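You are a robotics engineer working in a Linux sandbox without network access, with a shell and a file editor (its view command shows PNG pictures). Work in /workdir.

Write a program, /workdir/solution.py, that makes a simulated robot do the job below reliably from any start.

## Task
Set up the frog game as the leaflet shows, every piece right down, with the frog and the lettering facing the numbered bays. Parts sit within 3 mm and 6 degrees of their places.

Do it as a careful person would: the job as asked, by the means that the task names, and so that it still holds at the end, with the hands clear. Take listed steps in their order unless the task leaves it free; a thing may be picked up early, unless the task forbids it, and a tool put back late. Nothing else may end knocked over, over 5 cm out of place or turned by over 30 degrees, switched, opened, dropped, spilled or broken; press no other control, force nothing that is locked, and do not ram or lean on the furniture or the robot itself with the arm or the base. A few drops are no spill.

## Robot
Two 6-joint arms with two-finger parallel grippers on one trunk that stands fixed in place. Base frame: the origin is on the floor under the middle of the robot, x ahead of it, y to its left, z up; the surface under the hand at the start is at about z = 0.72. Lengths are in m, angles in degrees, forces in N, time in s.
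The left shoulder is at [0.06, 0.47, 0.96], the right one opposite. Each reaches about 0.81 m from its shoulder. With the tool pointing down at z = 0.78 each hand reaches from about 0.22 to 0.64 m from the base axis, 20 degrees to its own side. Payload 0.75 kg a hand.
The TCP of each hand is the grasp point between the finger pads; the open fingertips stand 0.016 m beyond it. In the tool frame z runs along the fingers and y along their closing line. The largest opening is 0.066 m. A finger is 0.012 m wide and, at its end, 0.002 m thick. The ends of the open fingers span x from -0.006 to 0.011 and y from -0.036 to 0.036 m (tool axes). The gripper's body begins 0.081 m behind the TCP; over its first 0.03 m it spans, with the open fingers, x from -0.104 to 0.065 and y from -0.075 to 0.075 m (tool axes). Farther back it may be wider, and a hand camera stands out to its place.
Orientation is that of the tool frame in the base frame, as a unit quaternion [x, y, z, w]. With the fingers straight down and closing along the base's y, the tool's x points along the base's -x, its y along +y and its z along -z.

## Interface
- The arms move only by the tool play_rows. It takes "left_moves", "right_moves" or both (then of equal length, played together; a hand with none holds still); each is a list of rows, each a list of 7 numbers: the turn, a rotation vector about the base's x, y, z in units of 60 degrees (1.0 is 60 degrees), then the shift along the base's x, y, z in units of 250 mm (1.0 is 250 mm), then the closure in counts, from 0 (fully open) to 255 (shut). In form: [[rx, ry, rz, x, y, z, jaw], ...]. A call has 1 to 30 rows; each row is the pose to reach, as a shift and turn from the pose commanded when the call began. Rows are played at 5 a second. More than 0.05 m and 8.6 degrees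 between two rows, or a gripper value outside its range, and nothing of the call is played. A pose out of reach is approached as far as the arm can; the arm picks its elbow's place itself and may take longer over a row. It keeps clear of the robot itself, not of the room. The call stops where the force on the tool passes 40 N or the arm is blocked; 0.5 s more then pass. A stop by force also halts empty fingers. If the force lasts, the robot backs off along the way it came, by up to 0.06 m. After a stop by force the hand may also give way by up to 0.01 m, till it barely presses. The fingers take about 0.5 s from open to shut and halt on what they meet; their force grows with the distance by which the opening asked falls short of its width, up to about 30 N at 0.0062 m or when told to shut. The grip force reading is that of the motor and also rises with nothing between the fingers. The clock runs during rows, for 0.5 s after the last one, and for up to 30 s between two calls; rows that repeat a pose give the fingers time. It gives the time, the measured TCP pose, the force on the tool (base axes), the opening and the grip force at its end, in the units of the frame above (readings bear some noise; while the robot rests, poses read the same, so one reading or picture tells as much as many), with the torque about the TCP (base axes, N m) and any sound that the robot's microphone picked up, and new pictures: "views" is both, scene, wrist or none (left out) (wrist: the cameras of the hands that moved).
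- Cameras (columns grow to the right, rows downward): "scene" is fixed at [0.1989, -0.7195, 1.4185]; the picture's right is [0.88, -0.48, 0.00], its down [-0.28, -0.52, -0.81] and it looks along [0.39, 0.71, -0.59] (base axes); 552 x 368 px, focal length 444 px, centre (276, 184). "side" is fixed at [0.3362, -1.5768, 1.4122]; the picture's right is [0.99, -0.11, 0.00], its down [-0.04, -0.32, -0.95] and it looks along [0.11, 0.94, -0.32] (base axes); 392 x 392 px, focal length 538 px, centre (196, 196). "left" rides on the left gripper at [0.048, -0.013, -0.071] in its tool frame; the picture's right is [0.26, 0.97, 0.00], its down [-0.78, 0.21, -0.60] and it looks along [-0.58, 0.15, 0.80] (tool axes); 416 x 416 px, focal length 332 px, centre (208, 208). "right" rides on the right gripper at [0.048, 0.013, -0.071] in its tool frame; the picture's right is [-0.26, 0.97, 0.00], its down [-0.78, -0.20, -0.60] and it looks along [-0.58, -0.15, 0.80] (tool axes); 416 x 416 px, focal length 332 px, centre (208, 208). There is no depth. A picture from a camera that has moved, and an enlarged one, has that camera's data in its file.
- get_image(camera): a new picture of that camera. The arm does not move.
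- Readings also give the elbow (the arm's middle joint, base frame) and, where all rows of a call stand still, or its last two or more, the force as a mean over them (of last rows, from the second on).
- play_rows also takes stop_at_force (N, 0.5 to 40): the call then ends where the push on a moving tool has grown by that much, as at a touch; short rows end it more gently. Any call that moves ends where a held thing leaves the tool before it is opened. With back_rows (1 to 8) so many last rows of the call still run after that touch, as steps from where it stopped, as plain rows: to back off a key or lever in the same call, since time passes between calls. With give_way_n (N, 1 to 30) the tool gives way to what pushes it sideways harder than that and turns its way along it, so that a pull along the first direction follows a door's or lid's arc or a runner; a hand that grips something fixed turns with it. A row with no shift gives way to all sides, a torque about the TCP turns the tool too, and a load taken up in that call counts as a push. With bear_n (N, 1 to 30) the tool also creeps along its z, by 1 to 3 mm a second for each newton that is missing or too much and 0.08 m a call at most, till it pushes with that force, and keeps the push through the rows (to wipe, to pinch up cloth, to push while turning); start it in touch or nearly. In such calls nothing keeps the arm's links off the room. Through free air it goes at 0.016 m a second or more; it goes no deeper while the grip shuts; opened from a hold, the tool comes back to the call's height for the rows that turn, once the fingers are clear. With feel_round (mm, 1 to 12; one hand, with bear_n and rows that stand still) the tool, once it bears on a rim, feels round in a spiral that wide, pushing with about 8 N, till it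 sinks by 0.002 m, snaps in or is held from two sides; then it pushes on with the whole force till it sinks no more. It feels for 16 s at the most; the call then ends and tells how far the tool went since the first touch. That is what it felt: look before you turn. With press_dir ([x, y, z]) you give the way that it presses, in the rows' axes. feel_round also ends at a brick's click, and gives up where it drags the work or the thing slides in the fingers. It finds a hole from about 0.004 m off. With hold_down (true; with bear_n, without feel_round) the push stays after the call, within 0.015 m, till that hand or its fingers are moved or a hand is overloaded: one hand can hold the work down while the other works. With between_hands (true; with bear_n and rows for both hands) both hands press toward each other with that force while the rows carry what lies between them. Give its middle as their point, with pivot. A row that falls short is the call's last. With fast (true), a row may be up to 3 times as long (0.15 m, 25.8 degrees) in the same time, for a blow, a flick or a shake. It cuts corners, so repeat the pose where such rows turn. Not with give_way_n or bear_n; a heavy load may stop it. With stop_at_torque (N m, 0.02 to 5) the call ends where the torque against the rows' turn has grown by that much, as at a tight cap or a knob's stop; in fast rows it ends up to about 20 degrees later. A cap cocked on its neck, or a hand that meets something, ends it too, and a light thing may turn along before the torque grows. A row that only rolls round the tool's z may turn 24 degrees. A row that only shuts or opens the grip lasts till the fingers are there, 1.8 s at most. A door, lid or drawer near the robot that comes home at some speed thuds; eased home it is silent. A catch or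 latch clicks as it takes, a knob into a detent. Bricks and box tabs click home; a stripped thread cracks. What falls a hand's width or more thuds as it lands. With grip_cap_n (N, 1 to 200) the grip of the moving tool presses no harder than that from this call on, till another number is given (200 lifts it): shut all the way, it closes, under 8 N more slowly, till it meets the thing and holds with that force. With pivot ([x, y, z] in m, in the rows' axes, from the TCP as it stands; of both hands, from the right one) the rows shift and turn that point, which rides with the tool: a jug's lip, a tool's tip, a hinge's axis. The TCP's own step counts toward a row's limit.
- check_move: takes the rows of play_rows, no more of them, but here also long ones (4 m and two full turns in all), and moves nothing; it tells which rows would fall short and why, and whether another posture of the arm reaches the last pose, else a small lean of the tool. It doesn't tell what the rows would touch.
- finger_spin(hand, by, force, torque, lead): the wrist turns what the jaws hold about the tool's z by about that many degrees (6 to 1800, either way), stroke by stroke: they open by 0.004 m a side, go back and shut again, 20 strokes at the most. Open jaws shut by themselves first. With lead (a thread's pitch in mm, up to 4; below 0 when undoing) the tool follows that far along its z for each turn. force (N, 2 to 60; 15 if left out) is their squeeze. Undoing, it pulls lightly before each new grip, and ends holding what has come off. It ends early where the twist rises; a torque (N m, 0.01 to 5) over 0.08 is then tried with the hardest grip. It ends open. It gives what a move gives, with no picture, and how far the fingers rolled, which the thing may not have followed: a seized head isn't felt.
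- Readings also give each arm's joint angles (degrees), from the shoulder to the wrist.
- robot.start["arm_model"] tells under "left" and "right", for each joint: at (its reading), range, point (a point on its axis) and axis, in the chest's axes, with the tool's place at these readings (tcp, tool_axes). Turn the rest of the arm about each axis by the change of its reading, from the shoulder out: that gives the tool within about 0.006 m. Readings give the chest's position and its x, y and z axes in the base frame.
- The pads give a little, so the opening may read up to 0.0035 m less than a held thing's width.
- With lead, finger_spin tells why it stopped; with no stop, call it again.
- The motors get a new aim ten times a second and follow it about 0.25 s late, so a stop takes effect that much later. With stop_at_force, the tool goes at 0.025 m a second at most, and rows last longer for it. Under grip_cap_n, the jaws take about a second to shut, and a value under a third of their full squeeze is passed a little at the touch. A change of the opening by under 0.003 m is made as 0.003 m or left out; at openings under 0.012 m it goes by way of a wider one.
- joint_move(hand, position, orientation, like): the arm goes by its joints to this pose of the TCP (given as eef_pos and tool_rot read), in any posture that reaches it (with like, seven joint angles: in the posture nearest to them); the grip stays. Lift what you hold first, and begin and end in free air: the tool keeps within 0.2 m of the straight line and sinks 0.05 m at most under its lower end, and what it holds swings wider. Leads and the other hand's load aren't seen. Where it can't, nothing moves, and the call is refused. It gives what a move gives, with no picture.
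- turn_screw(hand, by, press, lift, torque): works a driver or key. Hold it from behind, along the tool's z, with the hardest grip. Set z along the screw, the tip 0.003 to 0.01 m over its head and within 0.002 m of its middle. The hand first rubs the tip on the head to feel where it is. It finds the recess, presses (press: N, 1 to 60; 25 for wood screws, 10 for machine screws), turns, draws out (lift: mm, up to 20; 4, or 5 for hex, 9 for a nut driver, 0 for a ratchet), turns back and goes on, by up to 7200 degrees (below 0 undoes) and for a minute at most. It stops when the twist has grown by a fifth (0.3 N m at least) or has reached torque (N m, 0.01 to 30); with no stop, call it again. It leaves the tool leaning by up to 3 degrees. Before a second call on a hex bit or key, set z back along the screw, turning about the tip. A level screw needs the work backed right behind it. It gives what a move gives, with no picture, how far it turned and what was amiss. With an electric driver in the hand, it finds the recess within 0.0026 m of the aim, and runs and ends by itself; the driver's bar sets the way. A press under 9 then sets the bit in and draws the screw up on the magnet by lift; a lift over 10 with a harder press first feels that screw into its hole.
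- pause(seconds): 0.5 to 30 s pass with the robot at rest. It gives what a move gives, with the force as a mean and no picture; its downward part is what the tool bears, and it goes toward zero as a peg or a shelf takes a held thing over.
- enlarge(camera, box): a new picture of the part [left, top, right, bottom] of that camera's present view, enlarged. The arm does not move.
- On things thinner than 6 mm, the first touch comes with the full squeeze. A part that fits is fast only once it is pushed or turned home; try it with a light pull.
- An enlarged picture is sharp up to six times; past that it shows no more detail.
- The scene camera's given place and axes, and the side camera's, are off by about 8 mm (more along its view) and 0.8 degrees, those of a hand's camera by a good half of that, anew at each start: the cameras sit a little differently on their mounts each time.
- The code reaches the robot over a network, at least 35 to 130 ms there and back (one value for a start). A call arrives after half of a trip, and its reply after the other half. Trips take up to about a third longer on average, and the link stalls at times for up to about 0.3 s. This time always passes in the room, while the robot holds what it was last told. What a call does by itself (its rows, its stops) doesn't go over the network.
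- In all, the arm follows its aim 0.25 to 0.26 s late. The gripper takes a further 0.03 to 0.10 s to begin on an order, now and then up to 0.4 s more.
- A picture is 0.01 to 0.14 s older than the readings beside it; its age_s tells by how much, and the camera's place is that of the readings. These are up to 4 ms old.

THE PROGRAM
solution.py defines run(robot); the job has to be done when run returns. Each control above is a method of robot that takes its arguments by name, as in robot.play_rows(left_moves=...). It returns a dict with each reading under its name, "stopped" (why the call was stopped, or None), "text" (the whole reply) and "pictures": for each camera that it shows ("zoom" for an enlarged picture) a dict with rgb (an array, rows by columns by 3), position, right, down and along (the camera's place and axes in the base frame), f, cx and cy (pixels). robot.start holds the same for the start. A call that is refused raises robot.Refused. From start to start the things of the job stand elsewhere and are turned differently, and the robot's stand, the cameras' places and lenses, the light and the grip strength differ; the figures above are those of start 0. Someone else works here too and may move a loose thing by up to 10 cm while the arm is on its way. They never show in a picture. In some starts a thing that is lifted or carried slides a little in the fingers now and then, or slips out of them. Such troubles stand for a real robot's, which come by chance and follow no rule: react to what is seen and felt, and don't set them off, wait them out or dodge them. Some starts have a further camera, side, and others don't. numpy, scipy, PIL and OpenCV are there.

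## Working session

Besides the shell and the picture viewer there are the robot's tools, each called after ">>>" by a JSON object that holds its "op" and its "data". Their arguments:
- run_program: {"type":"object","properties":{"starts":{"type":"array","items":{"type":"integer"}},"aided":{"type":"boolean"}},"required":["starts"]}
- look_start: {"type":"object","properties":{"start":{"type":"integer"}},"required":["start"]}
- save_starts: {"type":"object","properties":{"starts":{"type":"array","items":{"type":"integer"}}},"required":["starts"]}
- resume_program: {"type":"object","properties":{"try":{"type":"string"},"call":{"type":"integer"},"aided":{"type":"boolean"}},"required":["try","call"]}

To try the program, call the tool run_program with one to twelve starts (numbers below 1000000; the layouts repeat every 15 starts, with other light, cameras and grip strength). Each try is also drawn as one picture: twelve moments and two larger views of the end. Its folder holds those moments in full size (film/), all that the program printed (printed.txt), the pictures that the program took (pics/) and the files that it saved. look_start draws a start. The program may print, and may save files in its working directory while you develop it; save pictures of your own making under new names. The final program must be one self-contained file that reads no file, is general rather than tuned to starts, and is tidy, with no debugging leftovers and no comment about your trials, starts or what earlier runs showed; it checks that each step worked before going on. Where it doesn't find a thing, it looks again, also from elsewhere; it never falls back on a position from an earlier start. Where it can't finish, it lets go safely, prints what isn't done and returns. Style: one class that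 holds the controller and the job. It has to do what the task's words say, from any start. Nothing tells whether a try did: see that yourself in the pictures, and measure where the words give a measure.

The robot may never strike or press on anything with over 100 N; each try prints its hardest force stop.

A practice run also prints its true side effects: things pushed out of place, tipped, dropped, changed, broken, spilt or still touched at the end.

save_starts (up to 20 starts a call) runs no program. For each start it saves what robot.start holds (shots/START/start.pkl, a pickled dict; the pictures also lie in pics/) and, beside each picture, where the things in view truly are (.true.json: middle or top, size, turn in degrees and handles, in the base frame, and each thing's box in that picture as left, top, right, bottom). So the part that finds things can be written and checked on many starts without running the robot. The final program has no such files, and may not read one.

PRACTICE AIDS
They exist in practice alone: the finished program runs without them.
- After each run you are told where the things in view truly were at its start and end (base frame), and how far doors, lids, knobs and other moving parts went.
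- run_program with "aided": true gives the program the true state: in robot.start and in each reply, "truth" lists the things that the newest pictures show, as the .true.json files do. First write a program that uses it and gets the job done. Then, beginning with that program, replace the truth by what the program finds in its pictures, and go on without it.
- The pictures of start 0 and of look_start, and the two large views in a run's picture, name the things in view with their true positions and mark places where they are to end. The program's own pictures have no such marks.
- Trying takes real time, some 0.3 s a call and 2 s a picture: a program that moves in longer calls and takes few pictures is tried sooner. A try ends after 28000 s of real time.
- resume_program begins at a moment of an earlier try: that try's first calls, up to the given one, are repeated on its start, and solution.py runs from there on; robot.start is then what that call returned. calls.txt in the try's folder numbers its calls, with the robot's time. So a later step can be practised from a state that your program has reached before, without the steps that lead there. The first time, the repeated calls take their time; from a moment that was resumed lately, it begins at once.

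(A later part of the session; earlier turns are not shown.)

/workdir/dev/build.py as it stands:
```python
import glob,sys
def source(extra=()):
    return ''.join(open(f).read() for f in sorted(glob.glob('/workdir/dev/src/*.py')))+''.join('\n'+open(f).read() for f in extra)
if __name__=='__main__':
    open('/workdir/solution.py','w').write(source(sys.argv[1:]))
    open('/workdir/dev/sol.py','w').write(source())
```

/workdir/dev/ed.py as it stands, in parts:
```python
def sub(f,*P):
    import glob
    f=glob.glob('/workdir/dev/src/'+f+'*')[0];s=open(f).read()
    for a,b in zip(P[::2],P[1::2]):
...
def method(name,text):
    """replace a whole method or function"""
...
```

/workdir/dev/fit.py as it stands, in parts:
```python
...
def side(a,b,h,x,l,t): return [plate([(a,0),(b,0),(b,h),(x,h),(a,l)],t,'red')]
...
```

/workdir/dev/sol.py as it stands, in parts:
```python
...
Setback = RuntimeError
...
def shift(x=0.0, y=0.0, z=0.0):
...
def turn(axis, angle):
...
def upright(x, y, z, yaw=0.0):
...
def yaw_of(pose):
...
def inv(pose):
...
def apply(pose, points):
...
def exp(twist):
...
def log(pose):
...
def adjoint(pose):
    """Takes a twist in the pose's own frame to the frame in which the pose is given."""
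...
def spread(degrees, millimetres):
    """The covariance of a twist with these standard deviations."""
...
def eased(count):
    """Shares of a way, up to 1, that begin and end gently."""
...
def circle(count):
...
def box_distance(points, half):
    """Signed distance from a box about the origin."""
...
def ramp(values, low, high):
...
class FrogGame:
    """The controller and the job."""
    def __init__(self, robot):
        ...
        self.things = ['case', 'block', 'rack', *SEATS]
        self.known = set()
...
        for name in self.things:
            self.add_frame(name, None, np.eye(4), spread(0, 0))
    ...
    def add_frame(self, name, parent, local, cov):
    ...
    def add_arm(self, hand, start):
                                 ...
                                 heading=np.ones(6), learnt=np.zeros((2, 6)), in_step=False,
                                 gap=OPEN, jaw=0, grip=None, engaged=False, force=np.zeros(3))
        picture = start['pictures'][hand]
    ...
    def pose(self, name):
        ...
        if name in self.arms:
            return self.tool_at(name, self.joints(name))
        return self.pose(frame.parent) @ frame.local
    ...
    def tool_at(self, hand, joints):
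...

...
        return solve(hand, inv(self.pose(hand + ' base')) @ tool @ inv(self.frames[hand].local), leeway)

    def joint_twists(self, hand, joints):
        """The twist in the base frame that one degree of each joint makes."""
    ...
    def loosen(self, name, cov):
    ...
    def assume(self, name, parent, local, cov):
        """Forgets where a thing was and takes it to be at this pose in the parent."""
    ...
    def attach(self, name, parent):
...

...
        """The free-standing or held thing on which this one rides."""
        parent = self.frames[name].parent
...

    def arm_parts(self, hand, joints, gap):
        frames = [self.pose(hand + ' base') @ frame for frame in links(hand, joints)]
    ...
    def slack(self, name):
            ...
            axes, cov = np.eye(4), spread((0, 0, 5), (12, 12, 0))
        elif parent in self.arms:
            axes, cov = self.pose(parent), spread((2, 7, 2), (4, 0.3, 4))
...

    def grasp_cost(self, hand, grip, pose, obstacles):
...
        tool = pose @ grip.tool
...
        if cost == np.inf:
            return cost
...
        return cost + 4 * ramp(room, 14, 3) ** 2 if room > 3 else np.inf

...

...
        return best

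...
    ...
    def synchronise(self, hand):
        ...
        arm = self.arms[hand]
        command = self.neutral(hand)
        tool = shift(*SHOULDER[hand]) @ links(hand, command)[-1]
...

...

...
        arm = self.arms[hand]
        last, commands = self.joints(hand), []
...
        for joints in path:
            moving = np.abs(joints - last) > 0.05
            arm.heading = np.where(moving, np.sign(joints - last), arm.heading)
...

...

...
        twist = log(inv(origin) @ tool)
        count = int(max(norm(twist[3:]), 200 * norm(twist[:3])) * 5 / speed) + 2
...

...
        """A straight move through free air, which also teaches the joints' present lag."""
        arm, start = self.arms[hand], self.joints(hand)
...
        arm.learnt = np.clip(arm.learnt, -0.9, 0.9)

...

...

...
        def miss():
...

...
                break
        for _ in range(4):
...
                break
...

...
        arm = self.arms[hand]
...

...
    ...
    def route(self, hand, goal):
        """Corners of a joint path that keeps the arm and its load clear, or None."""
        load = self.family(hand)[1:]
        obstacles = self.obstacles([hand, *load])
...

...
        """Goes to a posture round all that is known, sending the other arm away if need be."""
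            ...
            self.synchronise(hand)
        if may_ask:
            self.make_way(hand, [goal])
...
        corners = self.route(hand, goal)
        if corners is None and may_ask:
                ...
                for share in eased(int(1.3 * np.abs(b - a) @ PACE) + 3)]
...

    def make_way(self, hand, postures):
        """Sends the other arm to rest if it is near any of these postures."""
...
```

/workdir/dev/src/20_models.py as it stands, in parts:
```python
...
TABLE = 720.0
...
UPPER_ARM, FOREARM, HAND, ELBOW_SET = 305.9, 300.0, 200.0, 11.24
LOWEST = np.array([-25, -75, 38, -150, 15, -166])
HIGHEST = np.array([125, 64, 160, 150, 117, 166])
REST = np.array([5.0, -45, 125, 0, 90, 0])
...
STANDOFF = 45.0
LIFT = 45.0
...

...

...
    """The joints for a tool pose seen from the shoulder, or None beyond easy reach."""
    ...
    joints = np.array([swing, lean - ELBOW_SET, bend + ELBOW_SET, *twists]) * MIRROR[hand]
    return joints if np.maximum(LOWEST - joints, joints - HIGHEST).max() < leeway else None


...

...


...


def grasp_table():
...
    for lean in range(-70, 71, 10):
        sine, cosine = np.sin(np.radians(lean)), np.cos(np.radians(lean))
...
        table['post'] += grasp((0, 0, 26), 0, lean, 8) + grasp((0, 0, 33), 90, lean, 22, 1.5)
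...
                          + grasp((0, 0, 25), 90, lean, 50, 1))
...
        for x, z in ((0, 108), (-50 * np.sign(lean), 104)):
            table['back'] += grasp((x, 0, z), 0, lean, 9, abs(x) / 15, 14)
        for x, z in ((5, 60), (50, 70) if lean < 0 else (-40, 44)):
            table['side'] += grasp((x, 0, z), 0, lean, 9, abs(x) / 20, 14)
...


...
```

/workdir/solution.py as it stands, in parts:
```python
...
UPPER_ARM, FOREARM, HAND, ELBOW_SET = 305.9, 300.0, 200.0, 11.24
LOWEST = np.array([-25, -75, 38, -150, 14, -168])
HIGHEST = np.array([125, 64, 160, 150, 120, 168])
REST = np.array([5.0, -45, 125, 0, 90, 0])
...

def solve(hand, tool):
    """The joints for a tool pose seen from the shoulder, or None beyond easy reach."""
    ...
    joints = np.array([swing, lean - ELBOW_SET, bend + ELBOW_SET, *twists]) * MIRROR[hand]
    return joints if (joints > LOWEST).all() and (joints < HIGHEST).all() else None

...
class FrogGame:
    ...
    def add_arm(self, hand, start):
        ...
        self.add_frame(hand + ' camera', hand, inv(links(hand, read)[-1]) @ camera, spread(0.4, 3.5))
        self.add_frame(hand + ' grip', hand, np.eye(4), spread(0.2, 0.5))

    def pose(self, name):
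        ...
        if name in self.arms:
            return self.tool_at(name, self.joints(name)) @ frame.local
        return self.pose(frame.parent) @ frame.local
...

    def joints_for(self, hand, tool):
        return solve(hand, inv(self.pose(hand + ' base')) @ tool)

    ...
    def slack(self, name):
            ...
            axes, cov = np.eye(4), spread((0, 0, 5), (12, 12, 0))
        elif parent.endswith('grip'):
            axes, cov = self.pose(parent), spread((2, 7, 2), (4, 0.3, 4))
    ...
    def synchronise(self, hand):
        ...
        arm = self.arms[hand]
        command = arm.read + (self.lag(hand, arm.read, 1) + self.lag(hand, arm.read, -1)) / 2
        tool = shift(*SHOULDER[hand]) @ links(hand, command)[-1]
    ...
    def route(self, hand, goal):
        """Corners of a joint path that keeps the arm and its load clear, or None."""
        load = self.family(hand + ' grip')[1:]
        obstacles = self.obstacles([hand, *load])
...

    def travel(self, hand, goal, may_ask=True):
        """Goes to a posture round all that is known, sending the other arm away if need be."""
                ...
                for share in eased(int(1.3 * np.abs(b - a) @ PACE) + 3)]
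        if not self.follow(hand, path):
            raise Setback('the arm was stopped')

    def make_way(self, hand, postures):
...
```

```bash
cd /workdir && python3 - <<'E'
import sys;sys.path.insert(0,'dev')
from ed import *
sub('30',"        self.add_frame(hand + ' grip', hand, np.eye(4), spread(0.2, 0.5))\n","","        self.known = set()\n","        self.known = set()\n        self.homes = {}\n",
"    def arm_parts(","""    def root(self, name):
        \"\"\"The free-standing or held thing on which this one rides.\"\"\"
        parent = self.frames[name].parent
        return self.root(parent) if parent in self.things else name

    def arm_parts(""","gap=OPEN, jaw=0,","gap=OPEN, jaw=0, grip=None,")
sub('45',"parent.endswith('grip')","parent in self.arms")
sub('60',"self.family(hand + ' grip')","self.family(hand)")
method('follow','''
    def commands(self, hand, path, onward=False):
        """Commands that take the true joints along a path, despite offsets and friction.

        Onward, they carry on from the present command rather than from the model."""
        arm = self.arms[hand]
        last, commands = self.joints(hand), []
        extra = arm.command - arm.read - self.lag(hand, last, arm.heading)
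        for joints in path:
            moving = np.abs(joints - last) > 0.05
            arm.heading = np.where(moving, np.sign(joints - last), arm.heading)
            last, extra = np.where(moving, joints, last), extra * (~moving | onward)
            commands.append(joints - arm.offsets + self.lag(hand, joints, arm.heading) + extra)
        return np.array(commands)

    def follow(self, hand, commands, rest=3):
        if not self.play(hand, [*commands, *[commands[-1]] * rest]):
            raise Setback(f'the {hand} arm was stopped')

    def line(self, hand, origin, tool, speed):
        """The joints, row by row, along a straight move of the tool."""
        twist = log(inv(origin) @ tool)
        count = int(max(norm(twist[3:]), 200 * norm(twist[:3])) * 5 / speed) + 2
        path = [self.joints_for(hand, origin @ exp(twist * share), 7) for share in eased(count)]
        if any(joints is None for joints in path):
            raise Setback(f'the {hand} arm does not reach')
        return np.array(path)
''')
method('glide','''
    def glide(self, hand, tool, speed=30.0):
        """A straight move through free air, which also teaches the joints' present lag."""
        arm, start = self.arms[hand], self.joints(hand)
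        path = self.line(hand, self.pose(hand), tool, speed)
        self.follow(hand, self.commands(hand, path), 5)
        miss = np.clip(path[-1] - self.joints(hand), -0.4, 0.4) * (np.abs(path[-1] - start) > 0.25)
        arm.learnt[(arm.heading > 0).astype(int), range(6)] += 0.7 * miss
        arm.learnt = np.clip(arm.learnt, -0.9, 0.9)

    def wrist_steps(self, hand, point):
        """Steps of the wrist that shift a point by a millimetre in x or y, or turn it a degree.

        Shoulder and elbow have too much friction for such small moves."""
        twists = (adjoint(shift(*-point)) @ self.joint_twists(hand, self.joints(hand)))[:, 3:]
        effect = np.vstack([twists[3:5], np.degrees(twists[2]), 0.08 * np.eye(3)])
        return np.vstack([np.zeros((3, 3)), np.linalg.pinv(effect)[:, :3]])

    def settle(self, hand, tool, point):
        """Brings the tool to a pose, and a point that rides with it exactly to its x and y."""
        def miss():
            step = tool @ inv(self.pose(hand))
            return np.r_[apply(step, point) - point, yaw_of(step)]

        for _ in range(3):
            self.glide(hand, tool, 20)
            if norm(miss()[:3]) < 2:
                break
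        for _ in range(4):
            error = miss()[[0, 1, 3]]
            if norm(error * [1, 1, 1.5]) < 0.45:
                break
            path = [self.joints(hand) + self.wrist_steps(hand, point) @ np.clip(error, -2, 2)]
            self.follow(hand, self.commands(hand, path, onward=True), 4)

    def relax(self, hand):
        """Eases the command back to where the arm is, so that it no longer pushes."""
        arm = self.arms[hand]
        self.play(hand, np.linspace(arm.command, self.neutral(hand), 6)[1:])

    def neutral(self, hand):
        read = self.arms[hand].read
        return read + (self.lag(hand, read, 1) + self.lag(hand, read, -1)) / 2
''')
sub('60',"arm.read + (self.lag(hand, arm.read, 1) + self.lag(hand, arm.read, -1)) / 2","self.neutral(hand)",
"        if not self.follow(hand, path):\n            raise Setback('the arm was stopped')\n","        self.follow(hand, self.commands(hand, path))\n")
sub('30',"            return self.tool_at(name, self.joints(name)) @ frame.local","            return self.tool_at(name, self.joints(name))",
"return self.pose(hand + ' base') @ links(hand, joints)[-1]","return self.pose(hand + ' base') @ links(hand, joints)[-1] @ self.frames[hand].local",
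"def joints_for(self, hand, tool):","def joints_for(self, hand, tool, leeway=0):","inv(self.pose(hand + ' base')) @ tool)","inv(self.pose(hand + ' base')) @ tool @ inv(self.frames[hand].local), leeway)")
sub('20',"def solve(hand, tool):","def solve(hand, tool, leeway):","(joints > LOWEST).all() and (joints < HIGHEST).all()","np.maximum(LOWEST - joints, joints - HIGHEST).max() < leeway","-150, 14, -168","-150, 15, -166","150, 120, 168","150, 117, 166")
s=open('dev/src/20_models.py').read();s=s[:s.index('def grasp(')]+'''def grasp(pad, yaw, lean, width, cost=0.0, depth=7.0, frame=np.eye(4), rough=False):
    """Tool poses in a thing's frame, with the fingertips this deep beyond the pad point.

    A rough grasp only serves to shift a thing about on the table."""
    tool = frame @ upright(*pad, yaw) @ turn('y', 180 - lean) @ shift(z=depth - TIP)
    return [Record(tool=tool @ turn('z', roll), width=width, cost=cost + (lean / 25) ** 2, rough=rough,
                   opening=min(OPEN, width + SPARE) if width else 0) for roll in (0, 180)]


def head_grasp(yaw, lean):
    """A grasp across the frog's head, from any side."""
    tool = grasp((0, -20, 65), yaw, lean, 0, depth=12)[0].tool
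    skin = apply(inv(tool), SHAPES['frog'].skin)
    between = skin[(skin[:, 2] < TIP) & (np.abs(skin[:, 0]) < 6 + 0.3 * (TIP - skin[:, 2])), 1]
    pad = apply(tool, [0, (between.min() + between.max()) / 2, TIP - 12])
    return grasp(pad, yaw, lean, np.ptp(between), 3, 12, rough=True)


def grasp_table():
    table = {kind(name): [] for name in SEATS}
    for lean in range(-70, 71, 10):
        sine, cosine = np.sin(np.radians(lean)), np.cos(np.radians(lean))
        table['frog'] += grasp((0, 1, 31), 90, lean, 41, depth=3 + abs(lean) / 15)
        table['post'] += grasp((0, 0, 26), 0, lean, 8) + grasp((0, 0, 33), 90, lean, 22, 1.5)
        table['hoop'] += (grasp((-22 * sine, 0, 31 + 22 * cosine), 0, lean, 6, 0, 10)
                          + grasp((0, 0, 25), 90, lean, 50, 1))
        for yaw in (0, 30, 60, 120, 150):
            table['frog'] += head_grasp(yaw, lean)
        for roll in range(0, 360, 90):
            table['wheel'] += grasp((0, 0, 13), 0, lean, 30, 0, 11, turn('x', roll))
            if abs(lean) < 40:
                table['wheel'] += grasp((0, 0, 16), 0, lean, 2.3, 4, 6, turn('x', roll + 45))
        for x, z in ((0, 108), (-50 * np.sign(lean), 104)):
            table['back'] += grasp((x, 0, z), 0, lean, 9, abs(x) / 15, 14)
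        for x, z in ((5, 60), (50, 70) if lean < 0 else (-40, 44)):
            table['side'] += grasp((x, 0, z), 0, lean, 9, abs(x) / 20, 14)
    return {name: [grip for grip in grips if box_distance(
        apply(grip.tool, PALM.skin) - SHAPES[name].centre, SHAPES[name].half).min() > 3]
        for name, grips in table.items()}


def handle_table():
    """For each thing, places at which it slides a base along: pinched, or pushed when shut."""
    leans = range(-30, 31, 15)
    webs = [(0, -102, 0, 35)] + [web for side in BOTH for web in (
        (117 * side, -25, 90, 46), (113 * side, 45, 90, 54), (76 * side, 10, 6.5 * side, 43))]
    sites = {'case': [((x, y, -3), yaw, leans, width, 0, 10) for x, y, yaw, width in webs],
             'side': [((x, 0, 25), 0, range(-45, 46, 15), 9, 0, 7) for x in (-55, 0, 55)],
             'post': [((0, 0, 16), yaw, range(-60, 61, 15), width, 1, 7) for yaw, width in ((0, 8), (90, 22))],
             'rack': [], 'block': []}
    for name, yaw, along in product(('case', 'rack', 'block'), (0, 90, 180, 270), (-0.8, -0.4, 0, 0.4, 0.8)):
        half = SHAPES[name].half
        pad = apply(turn('z', yaw), [-1, along, 0]) * half - [0, 0, 0.8 * half[2]]
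        sites[name].append((pad, yaw, (25, 35, 45, 55), 0, 0, -PUSH_GAP))
    return {name: [Record(pad=np.array(pad), grips=[grip for lean in leans for grip in grasp(pad, yaw, lean, *rest)],
                          inward=None if rest[0] else turn('z', yaw)[:3, 0])
                   for pad, yaw, leans, *rest in places] for name, places in sites.items()}


GRASPS = grasp_table()
HANDLES = handle_table()
# Turns of a part that make no difference in its seat.
TWINS = {name: [turn('z', yaw) @ turn('x', roll)
                for yaw in ((0, 180) if name in ('post', 'hoop', 'wheel') else (0,))
                for roll in (range(0, 360, 15) if name == 'wheel' else (0,))] for name in GRASPS}


'''
s=s.replace("LIFT = 45.0","LIFT = 45.0\nPUSH_GAP = 16.0")
open('dev/src/20_models.py','w').write(s)
method('grasp_cost','''
    def grasp_cost(self, hand, grip, pose, obstacles):
        """The cost of taking or leaving a thing at this pose with this grasp."""
        tool = pose @ grip.tool
        tools = [tool, tool @ shift(z=-STANDOFF), shift(z=LIFT) @ tool]
        cost = self.strain(hand, tools) if tool[2, 2] < -0.1 else np.inf
        if cost == np.inf:
            return cost
        room = min(self.clearance(self.arm_points(hand, self.joints_for(hand, tool), grip.opening), obstacles, 14)
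                   for tool in tools[:2])
        return cost + 4 * ramp(room, 14, 3) ** 2 if room > 3 else np.inf

    def pick_options(self, name):
        """Cost, hand and grasp of every way to take a part as it is, the best first."""
        holder = self.frames[name].parent
        if holder in self.arms:
            return [(0, holder, Record(**{**vars(self.arms[holder].grip), 'tool': inv(self.frames[name].local)}))]
        obstacles, pose = self.obstacles([name, *self.arms]), self.pose(name)
        options = [(grip.cost + self.grasp_cost(hand, grip, pose, obstacles), hand, grip)
                   for hand in self.arms for grip in GRASPS[kind(name)]]
        return sorted((option for option in options if option[0] < np.inf), key=lambda option: option[0])

    def best_transfer(self, name, options, base, seat):
        """The best of these grasps for seating a part, and the way round in which it goes."""
        obstacles = self.obstacles([name, *self.arms])
        best = Record(cost=np.inf)
        for cost, hand, grip in options:
            for twin in TWINS[kind(name)] if cost < best.cost and not grip.rough else ():
                pose = self.pose(base) @ seat @ twin
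                total = cost + 4 * (pose @ grip.tool)[2, 1] ** 2
                if total < best.cost:
                    total += self.grasp_cost(hand, grip, pose, obstacles)
                if total < best.cost:
                    best = Record(cost=total, hand=hand, grip=grip, seat=seat @ twin)
        return best

    def best_stopover(self, name, options):
        """Where to stand a loose part on the table so that it can be taken better."""
        obstacles = self.obstacles([name, *self.arms])
        crowd = self.obstacles([name, 'table', *self.arms])
        onward = [self.best_transfer(name, [(grip.cost, hand, grip)], 'case', SEATS[name])
                  for hand in self.arms for grip in GRASPS[kind(name)] if grip.cost < 6]
        onward = sorted((way for way in onward if way.cost < np.inf), key=lambda way: way.cost)[:24]
        stances = [twin for twin in TWINS[kind(name)] if np.abs(twin[2, :3]).max() > 0.99]
        best = Record(cost=np.inf)
        for _ in range(500):
            x, y, yaw = self.random.uniform((250, -480, -180), (680, 480, 180))
            pose = upright(x, y, TABLE + STANDING[name], yaw) @ stances[self.random.integers(len(stances))]
            room = self.clearance(apply(pose, SHAPES[name].skin), crowd, 70)
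            if room < 25:
                continue
            later = 12 + min(norm(pose[:3, 3] - SHOULDER[hand]) for hand in self.arms) / 25
            for way in onward:
                if way.cost < later:
                    later = min(later, way.cost + self.grasp_cost(way.hand, way.grip, pose, obstacles))
            later += (70 - room) / 20
            for cost, hand, grip in options[:12]:
                if cost + later < best.cost:
                    total = cost + later + self.grasp_cost(hand, grip, pose, obstacles)
                    if total < best.cost:
                        best = Record(cost=total, later=later, hand=hand, grip=grip, pose=pose)
        return best

    def remoteness(self, base, parts):
        """A function that tells for poses of a base how hard these parts are to seat."""
        def stretch(hand, wrists):
            beyond = np.maximum(norm(wrists - SHOULDER[hand], axis=-1) - 550, 0) / 12
            return np.minimum(beyond ** 2, 8 + beyond)

        terms = []
        for name in parts:
            pose, held = self.pose(name), self.frames[name].parent in self.arms
            options = self.pick_options(name)
            hand = options[0][1] if options else 'left' if pose[1, 3] > 0 else 'right'
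            costs, wrists = [], []
            known = {id(grip): cost for cost, taker, grip in options if taker == hand}
            for grip in [options[0][2]] if held else GRASPS[kind(name)]:
                wrist = apply(grip.tool, [0, 0, -HAND])
                seats = np.array([apply(SEATS[name] @ twin, wrist) for twin in TWINS[kind(name)]])
                seats = seats[seats[:, 2] > (130 if name == 'wheel' else 0)]
                if grip.rough or not len(seats):
                    continue
                if base == 'case':
                    cost = known.get(id(grip), grip.cost + 12 + stretch(hand, apply(pose, wrist)))
                    costs += [min(cost, grip.cost + 3) if name in STANDING else cost] * len(seats)
                    wrists += list(seats)
                else:
                    guess = grip.cost + 4 + stretch(hand, apply(self.pose('case'), seats)).min()
                    costs.append(min(guess, self.best_transfer(name, [(grip.cost, hand, grip)], 'case', SEATS[name]).cost))
                    wrists.append(apply(inv(self.pose(base)) @ pose, wrist))
            terms.append((1 if terms else 3, hand, np.array(costs), np.array(wrists)))

        def measure(poses):
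            return sum(weight * (costs + stretch(hand, wrists @ poses[:, :3, :3].transpose(0, 2, 1)
                                                 + poses[:, None, :3, 3])).min(1)
                       for weight, hand, costs, wrists in terms)
        return measure

    def best_stroke(self, base, measure):
        """The straight pull or push that lowers a measure of a base's pose the most."""
        family, start = self.family(base), self.pose(base)
        now, strokes = measure(start[None])[0], []
        for member in [base] if base == 'case' else family:
            local = inv(start) @ self.pose(member)
            for handle, way in product(HANDLES.get(kind(member), ()), circle(24)):
                pad, poses = apply(local, handle.pad), [start]
                while len(poses) < (26 if handle.inward is None else 13):
                    if handle.inward is not None and poses[-1][:3, :3] @ handle.inward @ way < 0.85:
                        break
                    point = apply(poses[-1], pad)
                    lever = (point - poses[-1][:3, 3]) * [1, 1, 0]
                    swing = np.cross(lever, 10 * way)[2] / (lever @ lever + (0.9 * norm(SHAPES[base].half[:2])) ** 2)
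                    poses.append(upright(*point + 10 * way, np.degrees(swing)) @ shift(*-point) @ poses[-1])
                gains = now - measure(np.array(poses)) - 0.08 * np.arange(len(poses))
                strokes.append((gains, poses, member, local, handle))
        crowd = self.obstacles([*family, 'table', *self.arms])
        skin = np.vstack([apply(inv(start) @ self.pose(name), SHAPES[kind(name)].skin[::3]) for name in family])
        needed = min(15, self.clearance(apply(start, skin), crowd) - 4)
        best = Record(gain=0, worth=0)
        for gains, poses, member, local, handle in sorted(strokes, key=lambda stroke: -stroke[0].max()):
            if gains.max() <= max(best.worth, 1.5):
                break
            free = next((i for i, pose in enumerate(poses)
                         if self.clearance(apply(pose, skin), crowd, 15) < needed), len(poses))
            for hand, grip in product(self.arms, handle.grips):
                tools = [pose @ local @ grip.tool for pose in poses[:free]]
                reached = next((i for i, tool in enumerate(tools) if self.strain(hand, [tools[0], tool]) == np.inf), free)
                if self.arms[hand].grip or reached < 2 or gains[:reached].max() <= best.worth:
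                    continue
                last = gains[:reached].argmax()
                cost = (grip.cost + self.grasp_cost(hand, grip, start @ local, self.obstacles([member, *self.arms]))
                        + self.grasp_cost(hand, grip, poses[last] @ local, crowd))
                worth = gains[last] / (1 + cost / 40)
                if worth > best.worth:
                    best = Record(gain=gains[last], worth=worth, base=base, member=member, hand=hand, grip=grip,
                                  move=poses[last] @ inv(start))
        return best
''')
E
cat > dev/src/70_handle.py <<'E'
    # --------------------------------------------------------------------- handling

    def confirm(self, hand, name):
        """Looks at a thing and what it rides on, and breaks off if it has been moved."""
        before, root = self.pose(name), self.root(name)
        points = self.landmarks(name)
        view = self.picture(hand, np.vstack([points, points.mean(0) + circle(8) * 45]))
        seen = self.observe(view, hand, root)
        if seen and root != name:
            self.observe(view, hand, name)
        if seen is False or norm((self.pose(name) - before)[:3, 3]) > 8:
            raise Setback(f'the {name} is not where it was')

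    def close_in(self, hand, name, grip):
        """Brings the open fingers round a thing, watching that it stays, and shuts them."""
        def tool(back):
            return self.pose(name) @ grip.tool @ shift(z=-back)

        way = self.line(hand, tool(STANDOFF), tool(0), 200)
        self.make_way(hand, way)
        self.travel(hand, self.joints_for(hand, tool(STANDOFF), 7), gap=grip.opening)
        self.confirm(hand, name)
        self.arms[hand].engaged = True
        self.glide(hand, tool(STANDOFF - 15))
        self.settle(hand, tool(0), tool(0)[:3, 3])
        if grip.width:
            self.set_gap(hand, 0, 5)
            if not -4.5 < self.arms[hand].gap - grip.width < 3 + 6 * (grip.rough or name == 'case'):
                raise Setback(f'the fingers did not close on the {name} as they should')

    def let_go(self, hand, opening):
        """Opens the fingers and draws them back the way they came."""
        arm = self.arms[hand]
        self.relax(hand)
        self.set_gap(hand, opening)
        arm.grip, arm.engaged = None, False
        self.glide(hand, self.pose(hand) @ shift(z=-STANDOFF), 40)

    def take(self, hand, name, grip):
        root = self.root(name)
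        self.close_in(hand, name, grip)
        # The pads square the part up; along them it stays as it stood.
        askew = log(inv(self.pose(hand)) @ self.pose(name) @ grip.tool) * [0, 1, 0, 1, 0, 1]
        into = adjoint(grip.tool)
        cov = into @ spread(4 if grip.rough else 1.5, (1, 0.6, 1)) @ into.T
        self.loosen(root, spread((0, 0, 1), (2, 2, 0)))
        self.assume(name, hand, exp(askew) @ inv(grip.tool), cov)
        arm = self.arms[hand]
        arm.grip, arm.held_gap = grip, arm.gap
        self.glide(hand, shift(z=PEG + 3) @ self.pose(hand), 8)
        self.glide(hand, shift(z=LIFT - PEG) @ self.pose(hand))
        arm.engaged = False

    def watch(self, hand, name, base, earlier):
        """Has the other hand look, from a new side, at a part and the base under it."""
        viewer, points = OTHER[hand], self.landmarks(name)
        below = np.vstack([points[:10], points.mean(0) + circle(10) * 55])
        below[:, 2] = self.pose(base)[2, 3] if base else TABLE
        points = np.vstack([points, below])
        size = norm(SHAPES[kind(name)].half)
        if not any(self.face(viewer, points, (190 + size, far + size), (low, 60), earlier, [name])
                   for far, low in ((320, 22), (560, 15))):
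            return None
        earlier.append(self.joints(viewer))
        view = self.picture(viewer, points)
        if base and self.observe(view, viewer, base) is False:
            raise Setback(f'the {base} is not where it was')
        return self.observe(view, viewer, name)

    def work_in(self, hand, name, goal, entry):
        """Lowers a part into its seat, circling a little so that it finds its way in.

        Tells how far above the seat it has come to rest."""
        arm, point = self.arms[hand], goal[:3, 3]
        steps = self.wrist_steps(hand, point)

        def height():
            return self.pose(name)[2, 3] - point[2]

        def press(down, radius, rows):
            path = [self.line(hand, self.pose(hand), shift(z=-down * share) @ self.pose(hand), 1e3)[-1]
                    for share in eased(rows)]
            phase = np.arange(rows) * 2 * np.pi / 8
            circling = np.c_[np.cos(phase), np.sin(phase), 0.3 * np.sin(phase * 0.62)] * radius
            circling *= ramp(np.minimum(np.arange(rows) + 1, np.arange(rows)[::-1]), 0, 4)[:, None]
            self.follow(hand, self.commands(hand, path, onward=True) + circling @ steps.T, 2)

        aim = entry - 5
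        press(height() - aim, 1.2, 28)
        for radius in (2.5, 4, 5.5):
            if height() < entry - 2.8:
                break
            press(1, radius, 28)
            aim -= 1
        if height() > entry - 2.8:
            return height()
        self.play(hand, [np.where([0, 1, 1, 0, 0, 0], arm.command, self.neutral(hand))])
        press(aim + 2, 1.2, 28)
        for radius in (2, 3):
            if height() > 0.8:
                press(3, radius, 20)
        return height()

    def seat(self, hand, name, base, seat):
        """Carries the held part over its seat, lines it up by sight and puts it in."""
        def tool(lift):
            return shift(z=lift) @ self.pose(base) @ seat @ inv(self.frames[name].local)

        entry, earlier = 12 if name == 'wheel' else PEG, []
        self.make_way(hand, self.line(hand, tool(LIFT), tool(0), 200))
        self.travel(hand, self.joints_for(hand, tool(LIFT), 7))
        self.arms[hand].engaged = True
        self.loosen(name, self.slack(name) / 50)
        for lift in (entry + 16, entry + 8):
            if self.watch(hand, name, base, earlier) is False:
                raise Setback(f'the {name} does not sit in the fingers as it did')
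            self.glide(hand, tool(lift))
        self.observe(self.picture(hand), hand, base)
        view = self.picture(OTHER[hand], np.vstack([self.landmarks(name), apply(self.pose(base), seat[:3, 3] + circle(8) * 55)]))
        if False in [self.observe(view, OTHER[hand], thing) for thing in (base, name)]:
            raise Setback(f'the {name} or the {base} has moved')
        goal = self.pose(base) @ seat
        self.settle(hand, tool(entry + 3), goal[:3, 3])
        if self.work_in(hand, name, goal, entry) > entry / 2:
            raise Setback(f'the {name} did not go in')
        self.assume(name, base, seat, SEATED[kind(name)] + spread(0.5, (0.3, 0.3, 1.5)))
        self.loosen(base, spread((0, 0, 0.2), (0.5, 0.5, 0)))
        self.let_go(hand, self.arms[hand].grip.opening)
        self.watch(hand, name, base, [])

    def stand(self, hand, name, pose):
        """Stands the held part on the table."""
        def tool(lift):
            return shift(z=lift) @ pose @ inv(self.frames[name].local)

        self.make_way(hand, self.line(hand, tool(LIFT), tool(0), 200))
        self.travel(hand, self.joints_for(hand, tool(LIFT), 7))
        self.arms[hand].engaged = True
        self.watch(hand, name, None, [])
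        self.glide(hand, tool(8))
        self.follow(hand, self.commands(hand, self.line(hand, self.pose(hand), tool(-3), 5)))
        self.assume(name, None, pose, spread((0.05, 0.05, 4), (3, 3, 0.2)))
        self.let_go(hand, self.arms[hand].grip.opening)

    def slide(self, stroke):
        """Pulls or pushes a base along the table."""
        hand, base = stroke.hand, stroke.base
        self.homes.setdefault(base, self.pose(base))
        tool = self.pose(stroke.member) @ stroke.grip.tool
        self.travel(OTHER[hand], REST, False)
        self.close_in(hand, stroke.member, stroke.grip)
        if not stroke.grip.width:
            tool = tool @ shift(z=PUSH_GAP - 6)
            self.follow(hand, self.commands(hand, self.line(hand, self.pose(hand), tool, 20)))
        before, path = self.pose(hand), self.line(hand, tool, stroke.move @ tool, 25)
        self.play(hand, self.commands(hand, path))
        self.play(hand, self.commands(hand, np.linspace(self.joints(hand), path[-1], 8), onward=True))
        moved = self.pose(hand) @ inv(before) @ self.pose(base)
        self.assume(base, None, upright(*moved[:2, 3], TABLE + STANDING[base], yaw_of(moved)),
                    spread((0.05, 0.05, 8), (15, 15, 0.2)))
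        self.let_go(hand, stroke.grip.opening)
        if not self.observe(self.picture(hand), hand, base):
            self.inspect(self.viewer(base), base, 1)

E
cat > dev/src/80_job.py <<'E'
    # ---------------------------------------------------------------------- the job

    def viewer(self, name):
        """The free hand that is nearest to a thing."""
        return min(self.arms, key=lambda hand: (self.arms[hand].grip is not None,
                                                norm(self.pose(name)[:3, 3] - SHOULDER[hand])))

    def survey(self):
        """Finds everything, and calibrates both arms on the holes in the case's deck."""
        for hand in self.arms:
            self.travel(hand, REST, False)
        self.seek(['case'])
        for hand in ('right', 'left'):
            self.inspect(hand, 'case', 5)
            self.travel(hand, REST, False)
        self.seek(['block', 'rack', 'frog', 'wheel'])
        if box_distance(apply(inv(self.pose('block')), self.pose('frog')[:3, 3])[:2], SHAPES['block'].half[:2]) < 0:
            self.attach('frog', 'block')

    def pending(self):
        return [name for name in SEATS if self.frames[name].parent != 'case']

    def bring_nearer(self, name, least):
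        """Slides the case or the part's holder where that gains enough; tells whether it did."""
        batch = [part for part in self.pending() if ('board' in part) == ('board' in name)]
        strokes = [self.best_stroke('case', self.remoteness('case', batch))]
        holder = self.root(name)
        if holder in ('rack', 'block'):
            riders = [part for part in batch if self.root(part) == holder]
            strokes.append(self.best_stroke(holder, self.remoteness(holder, riders)))
        stroke = max(strokes, key=lambda stroke: stroke.gain)
        if stroke.gain > least:
            self.slide(stroke)
        return stroke.gain > least

    def advance(self, name):
        """Does the next thing that brings a part nearer to its seat."""
        hand = self.frames[name].parent
        if hand not in self.arms:
            self.inspect(self.viewer(name), self.root(name), 1)
        options = self.pick_options(name)
        direct = self.best_transfer(name, options, 'case', SEATS[name])
        if hand in self.arms:
            if direct.cost < np.inf:
                return self.seat(hand, name, 'case', direct.seat)
            if name in STANDING:
                return self.stand(hand, name, self.best_stopover(name, options).pose)
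            back = self.best_transfer(name, options, *PACKED[name])
            return self.seat(hand, name, PACKED[name][0], back.seat)
        if direct.cost > AWKWARD:
            stopover = self.best_stopover(name, options) if name in STANDING else Record(cost=np.inf)
            helps = stopover.cost < np.inf and stopover.later < AWKWARD and direct.cost > options[0][0] + 3
            if not helps and self.bring_nearer(name, 2 if direct.cost == np.inf else 9):
                return
            if helps or stopover.cost < direct.cost == np.inf:
                self.take(stopover.hand, name, stopover.grip)
                return self.stand(stopover.hand, name, stopover.pose)
        if direct.cost == np.inf:
            raise Setback(f'no grasp takes the {name} to its seat')
        self.take(direct.hand, name, direct.grip)

    def tidy_up(self):
        """Slides what was pulled into reach back to where it stood."""
        for base, home in self.homes.items():
            corners = circle(4) * 110

            def astray(poses):
                return np.array([norm(apply(pose, corners) - apply(home, corners)) / 8 for pose in poses])

            for _ in range(7):
                self.inspect(self.viewer(base), base, 1)
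                error = inv(home) @ self.pose(base)
                if norm(error[:2, 3]) < 25 and abs(yaw_of(error)) < 15:
                    break
                stroke = self.best_stroke(base, astray)
                if stroke.gain < 1:
                    break
                self.slide(stroke)

    def run(self):
        self.survey()
        for _ in range(40):
            if self.pending():
                self.advance(self.pending()[0])
        self.tidy_up()
        for hand in self.arms:
            self.travel(hand, REST)


def run(robot):
    FrogGame(robot).run()
E
python3 - <<'E'
import sys;sys.path.insert(0,'/workdir/dev')
from ed import *
sub('20',"PUSH_GAP = 16.0","PUSH_GAP = 16.0\nAWKWARD = 7.5")
sub('30',"grip=None,","grip=None, engaged=False,")
sub('60',"def travel(self, hand, goal, may_ask=True):","def travel(self, hand, goal, may_ask=True, gap=OPEN):","        if may_ask:\n            self.make_way(hand, [goal])\n","        if may_ask:\n            self.make_way(hand, [goal])\n        free = self.arms[hand].grip is None\n        if free and gap < self.arms[hand].gap - 2:\n            self.set_gap(hand, gap)\n",
"        self.follow(hand, self.commands(hand, path))\n\n    def make_way","        self.follow(hand, self.commands(hand, path))\n        if free and gap > self.arms[hand].gap + 2:\n            self.set_gap(hand, gap)\n\n    def make_way")
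E
cat > dev/ksim.py <<'E'
from tools import *
import traceback
class K(FrogGame):
    def inspect(s,*a):pass
    def survey(s):pass
    def travel(s,*a,**k):pass
    def take(s,h,n,grip):
        s.log.append(f"{h[0]}:{n.replace(' board','')}({grip.cost:.0f}{'r' if grip.rough else ''})");s.assume(n,h,inv(grip.tool),spread(0,0));s.arms[h].grip=grip
    def seat(s,h,n,b,seat): s.assume(n,b,seat,spread(0,0));s.arms[h].grip=None
    def stand(s,h,n,p): s.assume(n,None,p,spread(0,0));s.arms[h].grip=None;s.log.append('stand%d,%d'%tuple(p[:2,3]))
    def slide(s,k):
        s.homes.setdefault(k.base,s.pose(k.base));P=k.move@s.pose(k.base);s.frames[k.base].local=P
        s.log.append(f"[{k.hand[0]} {'pull' if k.grip.width else 'push'} {k.base} {P[0,3]:.0f},{P[1,3]:.0f},{yaw_of(P):.0f}]")
for k in map(int,sys.argv[1:]):
    g=game();g.__class__=K;g.log=[];layout(g,k%15);t=time.time()
    if k%15==13:g.attach('frog','block')
    try:g.run()
    except Setback as e:g.log.append('FAIL '+str(e))
    except Exception:traceback.print_exc()
    print(k,' '.join(g.log[:40]),{b:int(norm((g.pose(b)-h)[:2,3])) for b,h in g.homes.items()},round(time.time()-t),flush=True)
E
export OMP_NUM_THREADS=1 OPENBLAS_NUM_THREADS=1; (python3 dev/ksim.py 0 1 2 3 4 5 6 7 > tmp/k1 2>&1 & sleep 2; python3 dev/ksim.py 8 9 10 11 12 13 14 > tmp/k2 2>&1; wait); cut -c1-520 tmp/k1 tmp/k2
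```

```text
0 [l pull case 347,15,14] FAIL no grasp takes the frog to its seat {'case': 173} 4
1 r:frog(0) r:post 1(1) r:post 2(4) r:wheel(1) r:hoop 1(0) r:hoop 2(3) [l pull rack 516,383,-77] l:back(1) [r pull case 369,71,58] l:side 1(0) l:side 2(0) [l push rack 632,352,-77] [l push rack 662,300,-77] [l push case 459,-5,63] [l push case 452,-38,67] {'rack': 4, 'case': 18} 7
2 r:frog(0) stand352,-475 r:frog(4) r:post 1(1) r:post 2(0) r:wheel(4) r:hoop 1(3) r:hoop 2(0) [r pull case 353,32,-121] [l pull case 334,75,-109] l:back(1) l:side 1(0) l:side 2(0) [l push case 345,-1,-105] [r push case 360,21,-103] [l push case 370,-7,-102] [r push case 400,45,-102] [l push case 506,-1,-96] [r push case 541,-15,-93] {'case': 8} 29
3 r:frog(7r) stand281,-22 l:frog(1) r:post 1(3) r:post 2(6) r:wheel(4) stand306,-63 r:wheel(1) r:hoop 1(1) [l pull case 369,-9,12] r:hoop 2(0) l:back(0) l:side 1(0) l:side 2(1) [r push case 396,53,8] [l push case 439,3,13] [r push case 546,29,12] {'case': 7} 12
4 r:frog(0) [l pull case 326,59,179] r:post 1(1) r:post 2(1) r:wheel(5) [l pull case 317,54,179] FAIL no grasp takes the hoop 1 to its seat {'case': 68} 10
5 r:frog(1) r:post 1(0) r:post 2(0) r:wheel(1) r:hoop 1(0) r:hoop 2(0) l:back(6) l:side 1(0) [l pull case 387,146,34] l:side 2(1) [l push case 391,37,24] [l push case 383,-10,21] {'case': 10} 4
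6 r:frog(0) stand251,16 l:frog(0) [l pull case 339,45,-170] r:post 1(1) r:post 2(1) r:wheel(1) [r pull case 371,-103,-147] r:hoop 1(0) r:hoop 2(0) [r pull case 352,76,176] [l pull rack 555,419,-106] l:back(1) l:side 1(1) l:side 2(0) [r push case 401,135,171] [l push case 470,81,167] [l push rack 649,350,-115] [l push rack 677,345,-107] {'case': 4, 'rack': 18} 19
7 l:frog(0) stand295,123 l:frog(4) r:post 1(4) r:post 2(3) r:wheel(4) [l pull case 399,24,-60] r:hoop 1(1) r:hoop 2(0) l:back(0) l:side 1(0) [r pull case 337,80,-72] l:side 2(3) [l push case 368,34,-77] [r push case 440,56,-58] [l push case 547,58,-69] [l push case 561,29,-76] {'case': 15} 13
8 r:frog(0) stand252,-87 l:frog(0) [r pull case 342,17,-97] [r pull block 515,-253,-101] r:post 1(0) r:post 2(0) FAIL no grasp takes the wheel to its seat {'case': 88, 'block': 125} 10
9 r:frog(0) stand281,0 l:frog(0) [r pull case 420,123,66] r:post 1(3) [l pull case 355,137,49] r:post 2(4) r:wheel(3) r:hoop 1(0) [l pull case 361,50,39] r:hoop 2(1) l:back(1) l:side 1(0) l:side 2(0) [r push case 433,141,45] [r push case 470,155,46] [l push case 484,128,45] [r push case 497,136,48] [l push case 508,121,46] [r push case 518,132,49] [l push case 527,114,49] {'case': 30} 13
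10 r:frog(4r) stand250,-16 l:frog(0) [l pull case 362,54,-146] r:post 1(4) r:post 2(2) r:wheel(1) r:hoop 1(3) r:hoop 2(0) [l pull case 371,151,-158] [l pull rack 547,446,-104] l:back(0) l:side 1(0) l:side 2(0) [l push case 435,89,-158] [l push case 478,112,-165] [l push rack 588,418,-107] {'case': 15, 'rack': 6} 15
11 r:frog(7r) stand268,78 l:frog(1) r:post 1(2) r:post 2(0) r:wheel(0) r:hoop 1(3) r:hoop 2(0) [r pull case 343,112,-113] l:back(0) l:side 1(0) l:side 2(0) [l push case 353,24,-110] [r push case 389,77,-104] [l push case 487,34,-99] {'case': 17} 10
12 [l pull case 322,28,-89] r:frog(0) r:post 1(1) r:post 2(1) r:wheel(0) r:hoop 1(1) r:hoop 2(0) l:back(0) l:side 1(0) [r pull case 312,120,-97] l:side 2(0) [l push case 341,48,-94] [r push case 358,72,-95] [l push case 365,54,-94] {'case': 15} 14
13 r:frog(0) stand252,-87 l:frog(1) r:post 1(0) r:post 2(2) r:wheel(4) r:hoop 1(0) r:hoop 2(1) l:back(1) [r pull case 342,-32,12] l:side 1(0) l:side 2(1) [l push case 373,-103,8] [r push case 410,-26,2] [l push case 464,-95,7] [r push case 504,-73,11] {'case': 14} 15
14 r:frog(0) stand259,60 l:frog(1) r:post 1(4) r:post 2(3) r:wheel(1) [l pull case 367,62,-76] r:hoop 1(1) r:hoop 2(0) l:back(0) l:side 1(0) [r pull case 306,113,-92] l:side 2(0) [l push case 338,43,-88] [r push case 373,122,-93] [l push case 409,43,-88] [l push case 505,60,-92] {'case': 4} 17
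```

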